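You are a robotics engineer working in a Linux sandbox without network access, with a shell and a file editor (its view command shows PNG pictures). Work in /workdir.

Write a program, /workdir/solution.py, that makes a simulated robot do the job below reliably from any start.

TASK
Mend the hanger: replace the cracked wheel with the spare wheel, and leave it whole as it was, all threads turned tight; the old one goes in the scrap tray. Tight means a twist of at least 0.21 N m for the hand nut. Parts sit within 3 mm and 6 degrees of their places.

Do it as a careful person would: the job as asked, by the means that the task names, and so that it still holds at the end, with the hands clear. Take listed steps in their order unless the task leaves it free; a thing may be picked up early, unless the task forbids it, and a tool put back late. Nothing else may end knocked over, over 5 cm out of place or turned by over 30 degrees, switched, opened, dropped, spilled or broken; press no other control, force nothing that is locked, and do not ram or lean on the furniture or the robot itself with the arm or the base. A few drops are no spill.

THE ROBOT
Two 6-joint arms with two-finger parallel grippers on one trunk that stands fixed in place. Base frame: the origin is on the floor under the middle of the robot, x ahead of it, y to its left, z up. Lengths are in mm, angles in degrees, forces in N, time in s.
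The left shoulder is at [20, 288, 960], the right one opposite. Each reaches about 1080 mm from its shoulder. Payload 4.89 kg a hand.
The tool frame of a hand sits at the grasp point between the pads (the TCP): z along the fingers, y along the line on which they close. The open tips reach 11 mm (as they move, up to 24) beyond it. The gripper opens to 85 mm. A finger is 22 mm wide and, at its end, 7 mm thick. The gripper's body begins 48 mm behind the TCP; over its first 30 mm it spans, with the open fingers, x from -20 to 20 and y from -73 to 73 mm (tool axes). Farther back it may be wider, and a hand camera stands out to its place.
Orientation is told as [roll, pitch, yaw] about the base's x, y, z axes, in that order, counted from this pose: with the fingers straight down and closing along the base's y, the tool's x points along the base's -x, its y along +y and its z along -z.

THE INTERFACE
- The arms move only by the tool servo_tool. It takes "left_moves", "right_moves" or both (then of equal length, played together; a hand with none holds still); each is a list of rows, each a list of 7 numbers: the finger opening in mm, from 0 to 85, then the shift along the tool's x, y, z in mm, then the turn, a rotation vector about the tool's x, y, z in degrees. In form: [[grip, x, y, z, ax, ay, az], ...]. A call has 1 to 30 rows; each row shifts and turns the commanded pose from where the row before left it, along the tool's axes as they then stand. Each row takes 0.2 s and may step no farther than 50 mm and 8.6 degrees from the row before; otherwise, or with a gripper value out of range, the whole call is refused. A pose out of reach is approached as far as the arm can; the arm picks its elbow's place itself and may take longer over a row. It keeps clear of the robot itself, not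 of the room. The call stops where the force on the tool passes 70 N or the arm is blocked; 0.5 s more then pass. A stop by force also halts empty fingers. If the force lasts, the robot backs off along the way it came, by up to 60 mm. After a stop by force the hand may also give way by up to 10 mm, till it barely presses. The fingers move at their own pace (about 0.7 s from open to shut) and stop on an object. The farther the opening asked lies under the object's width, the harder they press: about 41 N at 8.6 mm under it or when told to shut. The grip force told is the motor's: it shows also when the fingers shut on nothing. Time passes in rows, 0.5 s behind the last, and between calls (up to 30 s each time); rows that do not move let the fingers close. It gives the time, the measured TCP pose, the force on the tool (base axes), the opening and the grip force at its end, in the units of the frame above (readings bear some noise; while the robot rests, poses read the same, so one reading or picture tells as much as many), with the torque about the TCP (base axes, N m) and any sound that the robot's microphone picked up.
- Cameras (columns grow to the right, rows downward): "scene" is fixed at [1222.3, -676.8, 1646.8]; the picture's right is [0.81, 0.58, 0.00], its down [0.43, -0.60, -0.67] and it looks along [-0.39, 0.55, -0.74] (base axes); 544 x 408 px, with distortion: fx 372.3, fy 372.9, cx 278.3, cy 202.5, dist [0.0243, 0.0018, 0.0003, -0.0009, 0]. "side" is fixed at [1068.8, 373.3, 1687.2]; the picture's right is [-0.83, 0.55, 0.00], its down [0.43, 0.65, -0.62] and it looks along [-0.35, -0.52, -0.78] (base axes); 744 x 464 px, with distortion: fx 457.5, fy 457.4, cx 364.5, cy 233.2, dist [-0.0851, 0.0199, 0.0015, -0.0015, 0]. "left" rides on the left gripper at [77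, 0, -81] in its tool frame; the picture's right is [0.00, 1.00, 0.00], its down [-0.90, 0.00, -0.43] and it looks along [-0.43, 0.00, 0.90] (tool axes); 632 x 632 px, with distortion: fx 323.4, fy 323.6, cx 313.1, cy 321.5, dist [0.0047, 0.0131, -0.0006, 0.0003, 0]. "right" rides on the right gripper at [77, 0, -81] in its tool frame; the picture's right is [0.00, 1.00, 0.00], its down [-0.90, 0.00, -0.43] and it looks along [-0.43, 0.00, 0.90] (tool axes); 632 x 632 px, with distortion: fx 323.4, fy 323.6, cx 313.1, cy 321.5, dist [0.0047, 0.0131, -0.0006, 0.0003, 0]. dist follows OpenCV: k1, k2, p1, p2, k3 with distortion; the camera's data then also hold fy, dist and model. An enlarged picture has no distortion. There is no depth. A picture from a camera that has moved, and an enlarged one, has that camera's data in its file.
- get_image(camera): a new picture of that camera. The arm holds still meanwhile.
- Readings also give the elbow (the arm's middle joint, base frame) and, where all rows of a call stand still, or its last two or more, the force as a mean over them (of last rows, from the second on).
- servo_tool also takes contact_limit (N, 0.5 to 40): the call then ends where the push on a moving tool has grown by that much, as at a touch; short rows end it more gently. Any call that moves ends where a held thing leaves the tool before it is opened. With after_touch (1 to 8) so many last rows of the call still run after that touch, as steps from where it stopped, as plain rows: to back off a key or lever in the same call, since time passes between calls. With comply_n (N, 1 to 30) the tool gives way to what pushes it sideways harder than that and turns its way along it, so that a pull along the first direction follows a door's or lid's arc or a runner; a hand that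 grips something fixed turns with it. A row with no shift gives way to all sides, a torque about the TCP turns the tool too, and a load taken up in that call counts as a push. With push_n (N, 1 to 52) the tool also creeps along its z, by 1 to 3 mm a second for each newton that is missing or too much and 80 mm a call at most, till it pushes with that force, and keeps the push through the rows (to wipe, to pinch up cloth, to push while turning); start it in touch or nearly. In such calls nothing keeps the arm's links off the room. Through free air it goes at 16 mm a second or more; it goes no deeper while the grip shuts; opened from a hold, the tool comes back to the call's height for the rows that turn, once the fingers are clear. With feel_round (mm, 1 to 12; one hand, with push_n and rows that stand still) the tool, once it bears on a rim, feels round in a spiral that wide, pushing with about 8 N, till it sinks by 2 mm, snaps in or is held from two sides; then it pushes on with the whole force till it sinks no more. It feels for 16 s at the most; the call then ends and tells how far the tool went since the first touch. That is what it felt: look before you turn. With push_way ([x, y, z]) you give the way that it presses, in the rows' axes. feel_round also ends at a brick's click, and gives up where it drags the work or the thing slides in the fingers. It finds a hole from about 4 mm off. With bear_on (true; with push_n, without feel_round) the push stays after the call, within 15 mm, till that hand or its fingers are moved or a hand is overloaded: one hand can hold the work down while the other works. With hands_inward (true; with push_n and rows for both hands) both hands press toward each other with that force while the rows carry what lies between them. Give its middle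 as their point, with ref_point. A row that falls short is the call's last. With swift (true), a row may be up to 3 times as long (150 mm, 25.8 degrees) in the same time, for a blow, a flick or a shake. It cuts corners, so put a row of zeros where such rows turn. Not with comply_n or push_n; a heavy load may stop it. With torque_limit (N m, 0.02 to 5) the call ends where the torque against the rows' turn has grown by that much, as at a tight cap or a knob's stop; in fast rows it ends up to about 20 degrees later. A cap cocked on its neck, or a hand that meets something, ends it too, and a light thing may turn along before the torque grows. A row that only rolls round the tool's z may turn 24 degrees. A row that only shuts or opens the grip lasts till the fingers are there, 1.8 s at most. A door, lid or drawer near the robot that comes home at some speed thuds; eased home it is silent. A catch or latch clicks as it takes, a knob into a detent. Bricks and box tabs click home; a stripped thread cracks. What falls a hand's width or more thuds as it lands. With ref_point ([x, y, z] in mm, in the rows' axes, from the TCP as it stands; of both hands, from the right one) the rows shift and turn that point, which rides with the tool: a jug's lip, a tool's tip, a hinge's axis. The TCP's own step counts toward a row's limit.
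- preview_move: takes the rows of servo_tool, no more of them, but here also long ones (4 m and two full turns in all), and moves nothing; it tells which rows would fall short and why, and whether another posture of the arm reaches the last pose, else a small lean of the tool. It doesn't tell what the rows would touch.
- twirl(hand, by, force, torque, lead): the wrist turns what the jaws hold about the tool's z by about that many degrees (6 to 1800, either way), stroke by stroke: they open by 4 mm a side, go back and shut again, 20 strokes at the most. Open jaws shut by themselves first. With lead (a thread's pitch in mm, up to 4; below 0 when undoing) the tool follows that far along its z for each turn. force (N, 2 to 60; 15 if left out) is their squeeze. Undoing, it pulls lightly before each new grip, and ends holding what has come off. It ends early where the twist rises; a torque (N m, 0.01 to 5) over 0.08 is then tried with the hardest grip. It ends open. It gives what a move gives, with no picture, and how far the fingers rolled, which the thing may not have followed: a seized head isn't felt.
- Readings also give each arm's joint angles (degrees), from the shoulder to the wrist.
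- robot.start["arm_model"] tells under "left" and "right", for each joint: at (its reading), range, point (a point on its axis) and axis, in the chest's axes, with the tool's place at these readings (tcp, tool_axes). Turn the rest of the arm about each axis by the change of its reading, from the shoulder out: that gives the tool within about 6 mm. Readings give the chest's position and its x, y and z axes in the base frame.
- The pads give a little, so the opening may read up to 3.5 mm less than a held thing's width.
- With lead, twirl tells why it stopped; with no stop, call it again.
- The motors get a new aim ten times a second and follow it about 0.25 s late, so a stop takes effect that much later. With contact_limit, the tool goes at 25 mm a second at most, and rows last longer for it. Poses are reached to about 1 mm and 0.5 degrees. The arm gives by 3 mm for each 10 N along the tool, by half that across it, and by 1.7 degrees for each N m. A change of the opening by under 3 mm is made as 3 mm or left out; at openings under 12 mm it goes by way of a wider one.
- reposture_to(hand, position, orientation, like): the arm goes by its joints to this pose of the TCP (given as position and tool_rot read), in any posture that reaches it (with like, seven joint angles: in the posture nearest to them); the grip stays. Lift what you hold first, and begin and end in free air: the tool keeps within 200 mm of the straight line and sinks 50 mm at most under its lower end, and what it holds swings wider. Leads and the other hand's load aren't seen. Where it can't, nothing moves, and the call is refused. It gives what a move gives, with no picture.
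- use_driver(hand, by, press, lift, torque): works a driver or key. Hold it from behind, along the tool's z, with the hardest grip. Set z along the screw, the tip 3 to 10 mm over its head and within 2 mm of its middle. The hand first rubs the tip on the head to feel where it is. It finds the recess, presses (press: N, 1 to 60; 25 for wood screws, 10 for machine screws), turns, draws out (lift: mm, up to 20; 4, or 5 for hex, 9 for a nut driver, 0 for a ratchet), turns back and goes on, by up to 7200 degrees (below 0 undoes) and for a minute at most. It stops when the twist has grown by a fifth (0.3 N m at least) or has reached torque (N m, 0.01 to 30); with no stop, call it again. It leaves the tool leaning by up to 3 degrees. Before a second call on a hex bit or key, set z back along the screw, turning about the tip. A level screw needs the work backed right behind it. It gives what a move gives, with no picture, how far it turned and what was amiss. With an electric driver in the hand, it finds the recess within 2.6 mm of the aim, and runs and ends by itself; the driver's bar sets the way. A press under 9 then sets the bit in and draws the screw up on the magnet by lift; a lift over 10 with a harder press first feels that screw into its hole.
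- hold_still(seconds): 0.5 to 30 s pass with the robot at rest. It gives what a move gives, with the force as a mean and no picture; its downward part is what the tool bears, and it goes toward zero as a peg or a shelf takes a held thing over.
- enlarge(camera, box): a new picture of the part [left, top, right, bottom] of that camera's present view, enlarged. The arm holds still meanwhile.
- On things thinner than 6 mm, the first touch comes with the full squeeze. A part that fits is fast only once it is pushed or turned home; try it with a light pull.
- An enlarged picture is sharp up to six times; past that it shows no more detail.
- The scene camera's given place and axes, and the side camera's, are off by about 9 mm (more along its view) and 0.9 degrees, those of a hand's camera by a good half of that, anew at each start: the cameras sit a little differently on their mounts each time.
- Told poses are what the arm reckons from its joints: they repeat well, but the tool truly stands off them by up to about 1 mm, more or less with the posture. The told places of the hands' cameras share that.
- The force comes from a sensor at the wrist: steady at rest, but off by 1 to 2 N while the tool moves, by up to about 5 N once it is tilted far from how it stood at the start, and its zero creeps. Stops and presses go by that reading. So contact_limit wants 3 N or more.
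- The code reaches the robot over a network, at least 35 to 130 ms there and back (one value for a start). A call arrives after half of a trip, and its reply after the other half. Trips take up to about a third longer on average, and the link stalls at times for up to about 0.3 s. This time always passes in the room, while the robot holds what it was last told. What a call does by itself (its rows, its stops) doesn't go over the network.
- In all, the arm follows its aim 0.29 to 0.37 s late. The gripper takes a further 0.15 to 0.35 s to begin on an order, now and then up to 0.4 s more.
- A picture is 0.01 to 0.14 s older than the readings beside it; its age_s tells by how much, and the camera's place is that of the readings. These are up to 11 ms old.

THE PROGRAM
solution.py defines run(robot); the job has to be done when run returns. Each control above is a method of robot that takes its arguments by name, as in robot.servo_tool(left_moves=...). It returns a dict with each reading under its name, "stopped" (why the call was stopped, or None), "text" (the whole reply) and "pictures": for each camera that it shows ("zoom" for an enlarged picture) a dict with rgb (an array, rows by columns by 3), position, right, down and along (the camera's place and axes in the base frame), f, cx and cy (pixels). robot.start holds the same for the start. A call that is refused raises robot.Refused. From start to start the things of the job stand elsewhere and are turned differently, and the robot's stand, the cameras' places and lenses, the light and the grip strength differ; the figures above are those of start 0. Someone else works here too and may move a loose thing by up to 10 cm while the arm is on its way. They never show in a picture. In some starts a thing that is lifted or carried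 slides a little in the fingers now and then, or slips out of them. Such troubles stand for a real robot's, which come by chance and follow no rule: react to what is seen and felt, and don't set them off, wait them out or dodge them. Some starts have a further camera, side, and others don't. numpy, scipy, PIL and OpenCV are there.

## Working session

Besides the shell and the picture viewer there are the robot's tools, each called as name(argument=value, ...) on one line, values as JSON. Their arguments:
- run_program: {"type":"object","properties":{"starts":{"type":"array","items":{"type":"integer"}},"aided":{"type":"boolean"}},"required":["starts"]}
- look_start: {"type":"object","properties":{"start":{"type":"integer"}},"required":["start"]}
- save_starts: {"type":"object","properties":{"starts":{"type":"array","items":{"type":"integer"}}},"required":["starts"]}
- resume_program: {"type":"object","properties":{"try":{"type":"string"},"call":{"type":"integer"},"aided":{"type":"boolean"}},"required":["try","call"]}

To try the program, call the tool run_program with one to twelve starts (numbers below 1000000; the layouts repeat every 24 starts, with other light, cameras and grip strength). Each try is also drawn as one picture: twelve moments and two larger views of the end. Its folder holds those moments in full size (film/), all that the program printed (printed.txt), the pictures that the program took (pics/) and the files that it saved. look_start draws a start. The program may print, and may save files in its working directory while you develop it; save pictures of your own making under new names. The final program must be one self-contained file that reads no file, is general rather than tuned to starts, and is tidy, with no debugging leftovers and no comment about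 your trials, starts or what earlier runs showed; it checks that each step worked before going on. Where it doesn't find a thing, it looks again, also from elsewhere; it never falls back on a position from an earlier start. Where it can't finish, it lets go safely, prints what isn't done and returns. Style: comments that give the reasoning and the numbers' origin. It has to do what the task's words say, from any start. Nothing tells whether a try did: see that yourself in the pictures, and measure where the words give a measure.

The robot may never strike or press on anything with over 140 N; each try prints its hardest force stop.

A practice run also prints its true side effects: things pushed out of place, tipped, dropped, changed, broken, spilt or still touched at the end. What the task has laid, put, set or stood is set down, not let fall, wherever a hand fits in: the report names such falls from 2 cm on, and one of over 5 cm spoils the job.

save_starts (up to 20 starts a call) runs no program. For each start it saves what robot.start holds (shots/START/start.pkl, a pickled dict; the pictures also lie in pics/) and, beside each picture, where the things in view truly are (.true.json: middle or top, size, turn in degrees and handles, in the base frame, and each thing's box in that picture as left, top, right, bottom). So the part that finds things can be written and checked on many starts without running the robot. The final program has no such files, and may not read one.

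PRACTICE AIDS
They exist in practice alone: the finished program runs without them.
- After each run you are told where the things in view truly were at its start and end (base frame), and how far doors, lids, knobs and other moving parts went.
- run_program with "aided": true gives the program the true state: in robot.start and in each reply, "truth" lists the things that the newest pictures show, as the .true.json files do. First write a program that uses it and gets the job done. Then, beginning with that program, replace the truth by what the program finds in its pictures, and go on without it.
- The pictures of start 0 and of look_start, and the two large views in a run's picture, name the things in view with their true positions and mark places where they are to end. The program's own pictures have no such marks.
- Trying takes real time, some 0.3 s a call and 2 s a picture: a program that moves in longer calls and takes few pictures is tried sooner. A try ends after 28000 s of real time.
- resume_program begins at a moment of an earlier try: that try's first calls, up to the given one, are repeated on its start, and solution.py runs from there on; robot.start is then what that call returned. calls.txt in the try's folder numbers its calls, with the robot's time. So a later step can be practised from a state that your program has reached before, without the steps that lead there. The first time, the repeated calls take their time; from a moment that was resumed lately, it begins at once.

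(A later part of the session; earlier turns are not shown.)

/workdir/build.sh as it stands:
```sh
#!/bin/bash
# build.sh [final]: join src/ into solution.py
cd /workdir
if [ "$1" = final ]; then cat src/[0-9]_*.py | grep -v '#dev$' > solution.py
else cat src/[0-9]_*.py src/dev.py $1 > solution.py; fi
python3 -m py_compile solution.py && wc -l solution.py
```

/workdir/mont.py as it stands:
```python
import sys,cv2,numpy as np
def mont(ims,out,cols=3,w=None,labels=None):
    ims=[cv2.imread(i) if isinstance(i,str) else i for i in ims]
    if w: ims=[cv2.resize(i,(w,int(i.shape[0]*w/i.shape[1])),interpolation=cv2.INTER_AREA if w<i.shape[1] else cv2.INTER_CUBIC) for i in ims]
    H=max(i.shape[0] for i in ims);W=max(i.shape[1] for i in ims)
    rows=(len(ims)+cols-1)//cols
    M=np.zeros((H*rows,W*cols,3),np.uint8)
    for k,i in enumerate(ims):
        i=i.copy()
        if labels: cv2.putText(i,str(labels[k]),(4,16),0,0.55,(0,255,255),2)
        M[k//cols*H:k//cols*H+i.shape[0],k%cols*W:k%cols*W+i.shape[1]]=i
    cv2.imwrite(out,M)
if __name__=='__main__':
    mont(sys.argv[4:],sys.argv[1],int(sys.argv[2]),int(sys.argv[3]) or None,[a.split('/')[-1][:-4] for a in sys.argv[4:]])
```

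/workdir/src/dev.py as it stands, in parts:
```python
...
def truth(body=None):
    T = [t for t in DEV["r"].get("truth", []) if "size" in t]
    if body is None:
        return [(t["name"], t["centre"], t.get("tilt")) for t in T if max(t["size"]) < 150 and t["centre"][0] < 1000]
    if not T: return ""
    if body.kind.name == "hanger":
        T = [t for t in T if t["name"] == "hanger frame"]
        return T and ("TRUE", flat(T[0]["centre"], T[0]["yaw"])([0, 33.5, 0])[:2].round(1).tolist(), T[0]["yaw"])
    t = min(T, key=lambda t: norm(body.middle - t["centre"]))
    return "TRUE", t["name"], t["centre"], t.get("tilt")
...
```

```bash
cd /workdir; wc -l src/*; cut -c1-230 runs/012_start0/log.txt
```

```text
   10 src/0_head.py
  249 src/1_shapes.py
  296 src/2_vision.py
  147 src/3_motion.py
  143 src/4_bench.py
  526 src/5_job.py
   23 src/dev.py
 1394 total
0.0 ===== find the hanger, the spare wheel and the tray
8.6 hanger 860.0 [0.6, 0.23, 0.14] [828.4, -111.9, 845.9]
8.6 leaflet 0.95 [[713.4, -246.9, 845.9]]
15.8 cal view 0.8 [825.3, -109.0, 850.9] -91.07
21.2 cal view 0.76 [827.9, -97.2, 850.9] -91.13
24.9 cal view 0.75 [823.4, -102.4, 851.3] -91.16
28.4 cal view 0.81 [826.0, -108.5, 850.9] -90.98
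34.2    stop right [826.2, -108.3, 934.6] [-0.2, 0.7, 1.3] [-0.08, 0.04, 0.0] stopped in row 10 (right hand): the force on the tool changed by as much as was asked; the commanded pose now lies on the row's line, as far along as 
35.0 calibrated 0.85 [829.5, -103.5, 859.8] -91.66 [4.0, 5.8, -6.6] [-0.4, 0.3, 0.6] ('TRUE', [829.5, -103.6], -91.0)
35.0 blue [np.float64(-0.22705045100804921), np.float64(0.833009233964341)]
35.0 leaflet 0.97 [[714.5, -238.5, 859.8]]
35.0    candidate scrap tray 0.51 0.34 [780.9, 159.2, 859.8]
35.0    candidate scrap tray 1.0 1.0 [796.7, 185.5, 859.8]
35.0 found scrap tray [796.7, 185.5, 859.8]
35.0    candidate spare wheel 0.9 0.97 [801.8, 36.9, 859.8]
35.0    candidate spare wheel 0.89 0.95 [799.5, 36.6, 859.8]
35.0    candidate spare wheel 0.9 0.93 [797.5, 35.7, 859.8]
35.0 found spare wheel [801.8, 36.9, 859.8]
35.0 ===== loosen the nuts
45.5 confirm hanger 0.89 [829.4, -103.4, 859.8] -91.7 moved [-0.1, 0.1, 0.0] ('TRUE', [829.5, -103.6], -91.0)
45.5 hold [759.1, -101.4, 890.9] [0.0, -30.0, 0.0] 133.13
59.0    stop left [759.0, -101.8, 891.3] [-1.0, -1.9, 1.7] [0.29, -0.08, 0.15] stopped in row 9 (left hand): the force on the tool changed by as much as was asked; the commanded pose now lies on the row's line, as far along as th
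59.0 held [-0.1, -0.4, 0.4]
64.6 confirm hanger 0.87 [829.7, -103.5, 859.8] -91.7 moved [0.3, -0.1, 0.0] ('TRUE', [829.5, -103.6], -91.0)
71.7    twist 44 [828.6, -148.7, 938.4] [3.0, -0.7, 2.1] [0.0, 0.07, -0.04] 30.0
76.1    twist 88 [828.7, -148.5, 937.6] [2.9, -0.8, 1.2] [0.08, 0.06, 0.01] 30.0
80.4 confirm hanger 0.83 [829.2, -103.6, 859.8] -91.7 moved [-0.6, -0.1, 0.0] ('TRUE', [829.5, -103.6], -91.0)
88.9    twist 60 [830.7, -58.7, 938.6] [3.6, -0.7, 0.0] [0.07, 0.1, -0.04] 30.0
97.8 ===== take off the hand nut
99.3 confirm hanger 0.81 [829.1, -103.8, 859.8] -91.7 moved [-0.1, -0.2, 0.0] ('TRUE', [829.5, -103.6], -91.0)
113.2    twist 248 [829.9, -58.2, 939.0] [-1.6, 2.0, 0.6] [-0.14, -0.22, -0.01] 29.6
119.4    twist 436 [829.9, -59.1, 940.3] [-0.4, 1.2, 0.2] [-0.3, -0.15, 0.01] 29.6
125.8    twist 624 [829.7, -58.9, 940.8] [0.1, -0.1, 0.1] [0.07, 0.05, -0.01] 30.0
132.1    twist 812 [829.6, -58.8, 941.8] [-1.1, 0.8, -0.1] [-0.1, -0.07, -0.03] 29.6
138.3    twist 1000 [830.4, -59.1, 942.7] [-1.5, -2.1, -0.1] [-0.1, 0.01, -0.03] 29.6
144.5    twist 1188 [830.1, -58.7, 943.2] [0.7, 1.0, 0.8] [-0.07, 0.08, -0.02] 30.0
150.9    twist 1376 [829.8, -59.2, 943.7] [-1.0, -0.4, -0.1] [0.05, -0.08, -0.03] 29.6
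157.2    twist 1564 [829.6, -59.1, 945.1] [0.7, 0.5, 0.2] [-0.07, 0.08, -0.03] 30.0
163.6    twist 1752 [830.3, -59.0, 946.0] [0.3, 0.1, 0.3] [0.0, 0.05, -0.04] 30.0
169.8    twist 1940 [831.0, -58.7, 946.6] [-0.8, 0.5, 0.0] [-0.15, -0.18, -0.01] 29.6
176.1    twist 2128 [830.0, -59.1, 947.7] [-0.6, -0.9, 0.1] [0.03, 0.06, -0.02] 30.0
182.5    twist 2316 [830.3, -58.8, 947.7] [-0.1, 0.2, 0.2] [0.01, -0.03, -0.02] 29.6
188.9    twist 2504 [830.7, -58.9, 948.5] [-0.7, 0.2, 1.0] [-0.01, -0.1, 0.02] 29.6
191.0 pull 0.4
191.0 gripped hand nut 29.6 33.2 [-0.1, 0.7, 0.1]
```

```bash
cd /workdir && sed -i 's/if "size" in t\]/if "size" in t and "centre" in t]/' src/dev.py && ./build.sh
```

```text
1394 solution.py
```

run_program(starts=[1,3,6,11], aided=true)

```text
start 1: the program ran to its end; ended at 519 s after 279 calls; force stops 0; side effects: stray screw was pushed out of place; picture: runs/013_start1/film.png
truly, at the start (base frame, mm): hanger frame middle [759.0, -71.0, 892.0], turned -99.0 degrees; spare wheel middle [812.0, 77.0, 869.0], turned 158.0 degrees; bronze bush middle [799.0, -32.0, 881.0], turned -99.0 degrees; wheel middle [785.0, -120.0, 877.0], turned -99.0 degrees; bronze bush middle [785.0, -120.0, 881.0], turned -99.0 degrees; black collar middle [785.0, -120.0, 899.0], turned -99.0 degrees; side plate middle [792.0, -76.0, 907.0], turned -99.0 degrees; hand nut middle [799.0, -32.0, 920.0], turned -99.0 degrees; hand nut middle [785.0, -120.0, 920.0], turned -99.0 degrees; cracked wheel middle [799.0, -32.0, 877.0], turned -99.0 degrees; scrap tray top [788.0, 268.0, 864.0], turned -82.0 degrees; door hanger leaflet middle [759.0, -404.0, 993.0], turned -91.0 degrees; scrap tray middle [788.0, 268.0, 874.0], turned -82.0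 degrees
truly, at the end (base frame, mm): hanger frame middle [760.0, -70.0, 892.0], turned -99.0 degrees; spare wheel middle [812.0, 77.0, 869.0], turned 158.0 degrees; bronze bush middle [701.0, 105.0, 873.0], turned -98.0 degrees; black collar middle [693.0, 47.0, 864.0], turned -94.0 degrees; wheel middle [786.0, -120.0, 877.0], turned -99.0 degrees; bronze bush middle [786.0, -120.0, 881.0], turned -99.0 degrees; black collar middle [786.0, -120.0, 899.0], turned -99.0 degrees; side plate middle [865.0, -112.0, 864.0], turned -105.0 degrees; hand nut middle [731.0, 6.0, 868.0], turned 7.0 degrees; hand nut middle [749.0, 66.0, 868.0], turned 154.0 degrees; cracked wheel middle [787.0, 270.0, 873.0], turned -158.0 degrees; scrap tray top [788.0, 268.0, 864.0], turned -82.0 degrees; scrap tray middle [788.0, 268.0, 874.0], turned -82.0 degrees; screw box middle [957.0, 279.0, 903.0], turned -86.0 degrees; kitchen scale tare button middle [929.0, 45.0, 879.0], slid to -0.0 (shut 0.0, open 2.0); kitchen scale middle [1015.0, 100.0, 869.0], turned -90.0 degrees
truly, parts that move: driver chuck turns from 0 (shut) to 360 (open) degrees: 0 at the start, 0 to 0 on the way, 0 at the end; right started screw slides from 0 (shut) to 22 (open) mm: 0 at the start, 0 to 0 on the way, 0 at the end; left started screw slides from 0 (shut) to 22 (open) mm: 0 at the start, 0 to 0 on the way, 0 at the end; middle started screw slides from 0 (shut) to 22 (open) mm: 0 at the start, 0 to 0 on the way, 0 at the end; kitchen scale tare button slides from 0 (shut) to 2 (open) mm: -0 at the start, -0 to -0 on the way, -0 at the end; left workbench drawer slides from 0 (shut) to 515 (open) mm: 0 at the start, 0 to 0 on the way, 0 at the end
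Not done: couldn't fit the spare wheel, since the hand didn't get where it was sent.

start 3: the program ran to its end; ended at 195 s after 110 calls; force stops 0; side effects: none; picture: runs/013_start3/film.png
truly, at the start (base frame, mm): hanger frame middle [782.0, -71.0, 892.0], turned -95.0 degrees; spare wheel middle [866.0, -268.0, 869.0], turned -54.0 degrees; bronze bush middle [819.0, -29.0, 881.0], turned -95.0 degrees; black collar middle [819.0, -29.0, 899.0], turned -95.0 degrees; wheel middle [812.0, -119.0, 877.0], turned -95.0 degrees; bronze bush middle [812.0, -119.0, 881.0], turned -95.0 degrees; black collar middle [812.0, -119.0, 899.0], turned -95.0 degrees; side plate middle [815.0, -74.0, 907.0], turned -95.0 degrees; hand nut middle [819.0, -29.0, 920.0], turned -95.0 degrees; hand nut middle [812.0, -119.0, 920.0], turned -95.0 degrees; cracked wheel middle [819.0, -29.0, 877.0], turned -95.0 degrees; scrap tray top [883.0, 116.0, 864.0], turned -90.0 degrees; scrap tray middle [883.0, 116.0, 874.0], turned -90.0 degrees; door hanger leaflet middle [817.0, -577.0, 993.0], turned -94.0 degrees; screw box middle [1007.0, 128.0, 903.0], turned -86.0 degrees
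truly, at the end (base frame, mm): hanger frame middle [782.0, -71.0, 892.0], turned -95.0 degrees; spare wheel middle [866.0, -268.0, 869.0], turned -54.0 degrees; bronze bush middle [819.0, -29.0, 881.0], turned -95.0 degrees; black collar middle [819.0, -29.0, 899.0], turned -95.0 degrees; wheel middle [812.0, -119.0, 877.0], turned -95.0 degrees; bronze bush middle [811.0, -119.0, 881.0], turned -95.0 degrees; black collar middle [811.0, -119.0, 899.0], turned -95.0 degrees; side plate middle [815.0, -74.0, 907.0], turned -95.0 degrees; hand nut middle [819.0, -29.0, 920.0], turned -95.0 degrees; hand nut middle [812.0, -119.0, 920.0], turned -95.0 degrees; cracked wheel middle [819.0, -29.0, 877.0], turned -95.0 degrees; scrap tray top [883.0, 116.0, 864.0], turned -90.0 degrees; kitchen scale tare button middle [979.0, -105.0, 879.0], slid to -0.0 (shut 0.0, open 2.0); scrap tray middle [883.0, 116.0, 874.0], turned -90.0 degrees; left started screw middle [995.0, -270.0, 917.0], slid to 0.0 (shut 0.0, open 22.0); kitchen scale middle [1065.0, -50.0, 869.0], turned -90.0 degrees
truly, parts that move: kitchen scale tare button slides from 0 (shut) to 2 (open) mm: -0 at the start, -0 to -0 on the way, -0 at the end; left started screw slides from 0 (shut) to 22 (open) mm: 0 at the start, 0 to 0 on the way, 0 at the end
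Not done: couldn't loosen the nuts, since there is no room to turn a nut.

start 6: the program ran to its end; ended at 166 s after 127 calls; force stops 0; side effects: none; picture: runs/013_start6/film.png
truly, at the start (base frame, mm): hanger frame middle [804.0, -231.0, 892.0], turned -89.0 degrees; spare wheel middle [930.0, -185.0, 869.0], turned -103.0 degrees; bronze bush middle [837.0, -186.0, 881.0], turned -89.0 degrees; black collar middle [837.0, -186.0, 899.0], turned -89.0 degrees; wheel middle [838.0, -276.0, 877.0], turned -89.0 degrees; bronze bush middle [838.0, -276.0, 881.0], turned -89.0 degrees; black collar middle [838.0, -276.0, 899.0], turned -89.0 degrees; side plate middle [837.0, -231.0, 907.0], turned -89.0 degrees; hand nut middle [837.0, -186.0, 920.0], turned -89.0 degrees; hand nut middle [838.0, -276.0, 920.0], turned -89.0 degrees; cracked wheel middle [837.0, -186.0, 877.0], turned -89.0 degrees; scrap tray top [811.0, -57.0, 864.0], turned -39.0 degrees; door hanger leaflet middle [823.0, -627.0, 993.0], turned -88.0 degrees
truly, at the end (base frame, mm): hanger frame middle [804.0, -231.0, 892.0], turned -89.0 degrees; spare wheel middle [930.0, -185.0, 869.0], turned -103.0 degrees; bronze bush middle [837.0, -186.0, 881.0], turned -89.0 degrees; black collar middle [837.0, -186.0, 899.0], turned -89.0 degrees; wheel middle [838.0, -276.0, 877.0], turned -89.0 degrees; bronze bush middle [838.0, -276.0, 881.0], turned -89.0 degrees; side plate middle [837.0, -231.0, 907.0], turned -89.0 degrees; hand nut middle [837.0, -186.0, 920.0], turned -29.0 degrees; hand nut middle [838.0, -276.0, 920.0], turned -34.0 degrees; cracked wheel middle [837.0, -186.0, 877.0], turned -89.0 degrees; scrap tray top [811.0, -57.0, 864.0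], turned -39.0 degrees; scrap tray middle [811.0, -57.0, 874.0], turned -39.0 degrees; kitchen scale tare button middle [979.0, -105.0, 879.0], slid to -0.0 (shut 0.0, open 2.0); left started screw middle [995.0, -270.0, 917.0], slid to 0.0 (shut 0.0, open 22.0); middle started screw middle [995.0, -340.0, 917.0], slid to 0.0 (shut 0.0, open 22.0); right started screw middle [995.0, -410.0, 917.0], slid to 0.0 (shut 0.0, open 22.0)
truly, parts that move: left started screw slides from 0 (shut) to 22 (open) mm: 0 at the start, 0 to 0 on the way, 0 at the end; middle started screw slides from 0 (shut) to 22 (open) mm: 0 at the start, 0 to 0 on the way, 0 at the end; right started screw slides from 0 (shut) to 22 (open) mm: 0 at the start, 0 to 0 on the way, 0 at the end; kitchen scale tare button slides from 0 (shut) to 2 (open) mm: -0 at the start, -0 to -0 on the way, -0 at the end; left workbench drawer slides from 0 (shut) to 515 (open) mm: 0 at the start, 0 to 0 on the way, 0 at the end
Not done: couldn't take off the hand nut, since the fingers missed the nut.

start 11: the program ran to its end; ended at 260 s after 118 calls; force stops 0; side effects: none; picture: runs/013_start11/film.png
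truly, at the start (base frame, mm): hanger frame middle [838.0, -98.0, 892.0], turned -82.0 degrees; spare wheel middle [765.0, 111.0, 869.0], turned -93.0 degrees; bronze bush middle [864.0, -48.0, 881.0], turned -82.0 degrees; black collar middle [864.0, -48.0, 899.0], turned -82.0 degrees; wheel middle [877.0, -137.0, 877.0], turned -82.0 degrees; bronze bush middle [877.0, -137.0, 881.0], turned -82.0 degrees; black collar middle [877.0, -137.0, 899.0], turned -82.0 degrees; side plate middle [871.0, -93.0, 907.0], turned -82.0 degrees; hand nut middle [864.0, -48.0, 920.0], turned -82.0 degrees; hand nut middle [877.0, -137.0, 920.0], turned -82.0 degrees; cracked wheel middle [864.0, -48.0, 877.0], turned -82.0 degrees; scrap tray top [888.0, 112.0, 864.0], turned -100.0 degrees; scrap tray middle [888.0, 112.0, 874.0], turned -100.0 degrees; door hanger leaflet middle [873.0, -436.0, 993.0], turned -93.0 degrees
truly, at the end (base frame, mm): hanger frame middle [838.0, -98.0, 892.0], turned -82.0 degrees; spare wheel middle [765.0, 111.0, 869.0], turned -93.0 degrees; bronze bush middle [864.0, -48.0, 881.0], turned -82.0 degrees; wheel middle [877.0, -137.0, 877.0], turned -82.0 degrees; bronze bush middle [877.0, -137.0, 881.0], turned -82.0 degrees; black collar middle [877.0, -137.0, 899.0], turned -82.0 degrees; side plate middle [871.0, -93.0, 907.0], turned -82.0 degrees; hand nut middle [864.0, -48.0, 920.0], turned -82.0 degrees; hand nut middle [877.0, -137.0, 920.0], turned -82.0 degrees; cracked wheel middle [864.0, -48.0, 877.0], turned -82.0 degrees; scrap tray top [888.0, 112.0, 864.0], turned -100.0 degrees; left started screw middle [1045.0, -170.0, 917.0], slid to 0.0 (shut 0.0, open 22.0); kitchen scale tare button middle [1029.0, -5.0,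 879.0], slid to -0.0 (shut 0.0, open 2.0); scrap tray middle [888.0, 112.0, 874.0], turned -100.0 degrees; middle started screw middle [1045.0, -240.0, 917.0], slid to 0.0 (shut 0.0, open 22.0); right started screw middle [1045.0, -310.0, 917.0], slid to 0.0 (shut 0.0, open 22.0)
truly, parts that move: left started screw slides from 0 (shut) to 22 (open) mm: 0 at the start, 0 to 0 on the way, 0 at the end; middle started screw slides from 0 (shut) to 22 (open) mm: 0 at the start, 0 to 0 on the way, 0 at the end; kitchen scale tare button slides from 0 (shut) to 2 (open) mm: -0 at the start, -0 to -0 on the way, -0 at the end; right started screw slides from 0 (shut) to 22 (open) mm: 0 at the start, 0 to 0 on the way, 0 at the end; left workbench drawer slides from 0 (shut) to 515 (open) mm: 0 at the start, 0 to 0 on the way, 0 at the end
Not done: couldn't loosen the nuts, since the left hand missed the frame.
```

```bash
cd /workdir; f(){ grep -v -e twist -e candidate -e '^[0-9.]* \[(' -e 'cal view' -e blue -e leaflet $1 | sed -e 's/stopped in row/row/; s/the force on the tool changed by as much as was asked.*/touch/' | cut -c1-${2:-170}; }; f runs/013_start1/log.txt | tail -n +17 | grep -v -e 'stop right' -e 'confirm hanger'; for s in 3 6 11; do echo; f runs/013_start$s/log.txt | sed -n '6,18p'; done
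```

```text
198.9 gripped hand nut 29.5 34.3 [-0.7, 0.0, -0.4]
203.4 in hand hand nut 0.79 [-1.5, -0.0, 4.1] 2.6 [732.2, 5.1, 939.2] ('TRUE', 'hand nut', [732.0, 5.0, 945.0], 0)
213.2 lowered hand nut -2.2 [-0.4, 0.1, -2.2] [0.1, 0.6, 1.0]
216.8 ===== take off the hand nut
339.9 pull 0.9
339.9 gripped hand nut 29.5 33.6 [-0.3, 0.1, -0.8]
343.7 in hand hand nut 0.8 [-1.9, -0.0, 7.2] 3.6 [749.5, 65.0, 938.7] ('TRUE', 'hand nut', [750.0, 65.0, 942.0], 0)
353.5 lowered hand nut -2.3 [0.3, 0.1, -2.3] [-0.1, 0.3, 1.7]
357.1 ===== take off the side plate
357.1 plan side plate -13.9 [-99.9, 0.0, 0.0]
369.2 gripped side plate 30.0 35.7 [-0.9, 0.3, 0.4]
372.8 in hand side plate 0.56 [-1.1, -0.0, 0.3] 6.8 [863.5, -111.4, 938.6] ('TRUE', 'side plate', [863.0, -112.0, 945.0], 4)
380.9 MISHAP something is in the way of the side plate
384.0 in hand side plate 0.56 [-1.2, 0.0, -0.0] 6.7 [864.1, -111.7, 938.1] ('TRUE', 'side plate', [864.0, -112.0, 945.0], 4)
388.4 MISHAP something is in the way of the side plate
391.6 in hand side plate 0.51 [-1.0, -0.0, -1.9] 6.5 [864.0, -111.6, 937.7] ('TRUE', 'side plate', [864.0, -112.0, 945.0], 4)
395.4 MISHAP something is in the way of the side plate
399.0 in hand side plate 0.51 [-0.9, 0.0, -0.1] 6.6 [864.2, -111.5, 939.3] ('TRUE', 'side plate', [864.0, -112.0, 946.0], 4)
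404.6 lowered side plate -0.6 [0.1, 0.4, -0.6] [-0.4, 0.0, -1.4]
408.2 ===== take off the collar
408.2 plan collar -0.0 [-49.8, 0.0, 0.0]
416.7 gripped collar 22.0 33.8 [-0.5, 0.2, 0.7]
421.1 in hand collar 1.0 [-1.3, 0.0, 1.0] 2.0 [693.7, 48.0, 938.9] ('TRUE', 'black collar', [694.0, 48.0, 944.0], 0)
427.7 lowered collar -0.8 [-0.2, 0.1, -0.8] [-0.3, 0.5, 0.9]
431.3 ===== take off the bush
431.3 plan bush -0.0 [-51.0, 0.0, 0.0]
445.4 gripped bush 30.0 36.3 [0.0, -0.5, 0.0]
450.8 in hand bush 0.81 [-1.8, -0.0, 2.3] 2.5 [701.1, 104.7, 938.0] ('TRUE', 'bronze bush', [701.0, 105.0, 950.0], 0)
460.8 lowered bush -1.9 [0.4, -0.3, -1.9] [-0.3, 0.0, 1.4]
464.4 ===== put the cracked wheel in the tray
464.4 plan cracked wheel -13.2 [-61.0, 32.0, 0.0]
478.1 gripped cracked wheel 57.5 34.7 [-0.9, 0.5, 3.6]
484.5 in hand cracked wheel 0.86 [-2.0, 0.0, 0.3] 2.3 [793.5, 268.0, 937.1] ('TRUE', 'cracked wheel', [793.0, 267.0, 945.0], 0)
484.5 confirm scrap tray 0.91 [785.1, 270.4, 860.6] 96.5 moved [-8.8, 2.6, 0.0] ('TRUE', 'scrap tray', [788.0, 268.0, 874.0], 0)
485.8 in hand cracked wheel 1.0 [-0.4, -0.0, 0.6] 1.6 [785.1, 270.2, 939.3] ('TRUE', 'cracked wheel', [785.0, 270.0, 948.0], 2)
485.8 confirm scrap tray 0.8 [787.2, 270.5, 860.6] 96.5 moved [2.1, 0.1, 0.0] ('TRUE', 'scrap tray', [788.0, 268.0, 874.0], 0)
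492.2 lowered cracked wheel 0.6 [-0.9, -0.3, 0.6] [-0.8, 1.5, 0.2]
495.4 ===== fit the spare wheel
495.4 plan spare wheel -4.5 [-21.0, -16.0, 0.0]
497.6 MISHAP the hand didn't get where it was sent
500.3 plan spare wheel -4.5 [-21.0, -16.0, 0.0]
502.3 MISHAP the hand didn't get where it was sent
504.9 plan spare wheel -4.5 [-21.0, -16.0, 0.0]
506.8 MISHAP the hand didn't get where it was sent
509.6 plan spare wheel -4.5 [-21.0, -16.0, 0.0]
511.5 MISHAP the hand didn't get where it was sent
514.3 plan spare wheel -4.5 [-21.0, -16.0, 0.0]
516.3 MISHAP the hand didn't get where it was sent

37.1 found spare wheel [865.0, -274.1, 860.1]
37.1 ===== loosen the nuts
48.2 confirm hanger 0.85 [814.8, -73.9, 860.1] -98.0 moved [-0.1, -0.4, 0.0] ('TRUE', [815.4, -73.9], -95.0)
48.2 hold [749.6, -64.9, 891.2] [-10.0, -20.0, 0.0] 142.49
60.3    stop left [749.6, -65.4, 891.2] [0.2, 0.4, 0.5] [-0.04, -0.01, -0.02] row 9 (left hand): touch
60.3 held [-0.0, -0.5, -0.0]
68.6 MISHAP there is no room to turn a nut
72.5 confirm hanger 0.86 [814.8, -73.9, 860.1] -98.0 moved [-0.0, 0.0, 0.0] ('TRUE', [815.4, -73.9], -95.0)
72.5 hold [749.6, -64.9, 891.2] [-10.0, -20.0, 0.0] 142.54
86.2    stop left [750.1, -64.6, 891.1] [0.2, 0.6, 0.1] [-0.09, -0.06, -0.03] row 10 (left hand): touch
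86.2 held [0.5, 0.3, -0.1]
94.3 MISHAP there is no room to turn a nut
98.2 confirm hanger 0.87 [814.7, -74.1, 860.1] -98.0 moved [-0.1, -0.2, 0.0] ('TRUE', [815.4, -73.9], -95.0)

39.5 found spare wheel [929.6, -186.4, 861.2]
39.5 ===== loosen the nuts
49.2 confirm hanger 0.78 [836.7, -230.6, 861.2] -89.6 moved [-0.3, 0.1, 0.0] ('TRUE', [837.5, -230.4], -89.0)
49.2 hold [768.6, -231.1, 892.4] [0.0, -25.0, 0.0] 22.66
59.7    stop left [768.6, -230.8, 891.3] [0.0, 0.8, -1.3] [-0.06, -0.15, -0.01] row 9 (left hand): touch
59.7 held [-0.0, 0.3, -1.1]
66.5 confirm hanger 0.8 [837.2, -230.6, 861.2] -89.6 moved [0.5, -0.0, 0.0] ('TRUE', [837.5, -230.4], -89.0)
86.5 confirm hanger 0.76 [836.6, -230.7, 861.2] -89.7 moved [-0.7, -0.1, 0.0] ('TRUE', [837.5, -230.4], -89.0)
104.1 ===== take off the hand nut
106.1 confirm hanger 0.75 [836.6, -230.9, 861.2] -89.7 moved [0.0, -0.2, 0.0] ('TRUE', [837.5, -230.4], -89.0)
115.5 MISHAP the fingers missed the nut
120.1 confirm hanger 0.8 [836.7, -230.9, 861.2] -89.6 moved [0.1, -0.1, 0.0] ('TRUE', [837.5, -230.4], -89.0)
128.5 MISHAP the fingers missed the nut

40.0 found spare wheel [765.8, 111.0, 860.1]
40.0 ===== loosen the nuts
51.2 confirm hanger 0.85 [871.0, -93.1, 860.1] -81.8 moved [0.3, -0.1, 0.0] ('TRUE', [871.2, -93.3], -82.0)
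51.2 hold [801.6, -104.0, 891.2] [30.0, -30.0, 0.0] 51.07
83.0 held [-91.3, 31.4, 164.2]
88.7 MISHAP the left hand missed the frame
93.2 confirm hanger 0.87 [871.1, -93.1, 860.1] -81.8 moved [0.1, -0.0, 0.0] ('TRUE', [871.2, -93.3], -82.0)
93.2 hold [801.7, -104.0, 891.2] [30.0, -30.0, 0.0] 51.01
125.7 held [-94.7, 35.1, 170.4]
131.4 MISHAP the left hand missed the frame
135.9 confirm hanger 0.86 [871.0, -93.2, 860.1] -81.8 moved [-0.0, -0.1, 0.0] ('TRUE', [871.2, -93.3], -82.0)
135.9 hold [801.7, -104.1, 891.2] [30.0, -30.0, 0.0] 50.95
167.3 held [-89.7, 30.6, 159.1]
```

```bash
cd /workdir && head -12 runs/013_start3/log.txt | cut -c1-200; tail -5 runs/013_start11/calls.txt | cut -c1-300; sed -n 30,42p runs/013_start11/calls.txt | cut -c1-330; echo; tail -8 runs/013_start1/calls.txt | cut -c1-330; echo; tail -7 runs/013_start6/calls.txt | cut -c1-300; ls runs/013_start1 | tr '\n' ' '; cd runs/013_start1; python3 ../../mont.py /tmp/a.png 3 560 s*_0203.jpg s*_0343.jpg s*_0372.jpg s*_038[01].jpg s*_0450.jpg $(ls s*_0485.jpg | head -1)
```

```text
0.0 ===== find the hanger, the spare wheel and the tray
9.0 hanger 859.0 [0.61, 0.11, 0.18] [820.2, -72.4, 848.6]
9.0 leaflet 1.0 [[740.2, -362.4, 848.6]]
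16.6 cal view 0.88 [816.1, -72.2, 851.8] -94.54
22.3 cal view 0.85 [815.4, -75.9, 851.4] -94.52
26.2 cal view 0.83 [816.9, -74.1, 851.9] -94.6
30.1 cal view 0.84 [816.6, -72.0, 851.8] -94.52
36.1    stop right [816.9, -72.6, 934.9] [0.3, 0.2, 1.8] [-0.02, 0.06, 0.01] stopped in row 10 (right hand): the force on the tool changed by as much as was asked; the commanded pose now lies on the r
37.1 calibrated 0.83 [814.9, -73.6, 860.1] -97.99 [2.6, 1.5, -8.3] [-0.2, -1.4, 3.1] ('TRUE', [815.4, -73.9], -95.0)
37.1 blue [np.float64(-0.5884561664215886), np.float64(0.6214512002564245)]
37.1 leaflet 0.85 [[729.9, -358.6, 860.1]]
37.1    candidate scrap tray 1.0 0.97 [909.3, 115.5, 860.1]
114 253.5 s servo_tool
115 257.3 s servo_tool
116 257.4 s get_image
117 259.0 s servo_tool
118 260.0 s servo_tool
30 51.3 s enlarge
31 55.3 s servo_tool
32 56.3 s servo_tool
33 57.3 s servo_tool
34 58.2 s servo_tool
35 59.2 s servo_tool
36 60.1 s servo_tool
37 66.9 s servo_tool
38 73.7 s servo_tool
39 80.5 s servo_tool
40 83.0 s servo_tool
41 84.0 s servo_tool
42 84.9 s servo_tool

272 511.5 s servo_tool
273 511.6 s get_image
274 513.3 s servo_tool
275 514.3 s servo_tool
276 516.3 s servo_tool
277 516.5 s get_image
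278 518.1 s servo_tool
279 519.1 s servo_tool

121 159.6 s servo_tool
122 160.7 s servo_tool
123 161.7 s hold_still
124 163.6 s servo_tool
125 163.7 s get_image
126 165.2 s servo_tool
127 166.1 s servo_tool
calls.txt film film.png log.txt pics printed.txt s001_0019.jpg s002_0025.jpg s003_0029.jpg s004_0033.jpg s005_0052.jpg s006_0069.jpg s007_0081.jpg s008_0109.jpg s009_0203.jpg s010_0218.jpg s011_0343.jpg s012_0360.jpg s013_0372.jpg s014_0380.jpg s015_0384.jpg s016_0388.jpg s017_0391.jpg s018_0395.jpg s019_0399.jpg s020_0410.jpg s021_0421.jpg s022_0434.jpg s023_0450.jpg s024_0467.jpg s025_0484.jpg s026_0484.jpg s027_0485.jpg s028_0485.jpg s029_0497.jpg s030_0502.jpg s031_0506.jpg s032_0511.jpg s033_0516.jpg solution.py 
```

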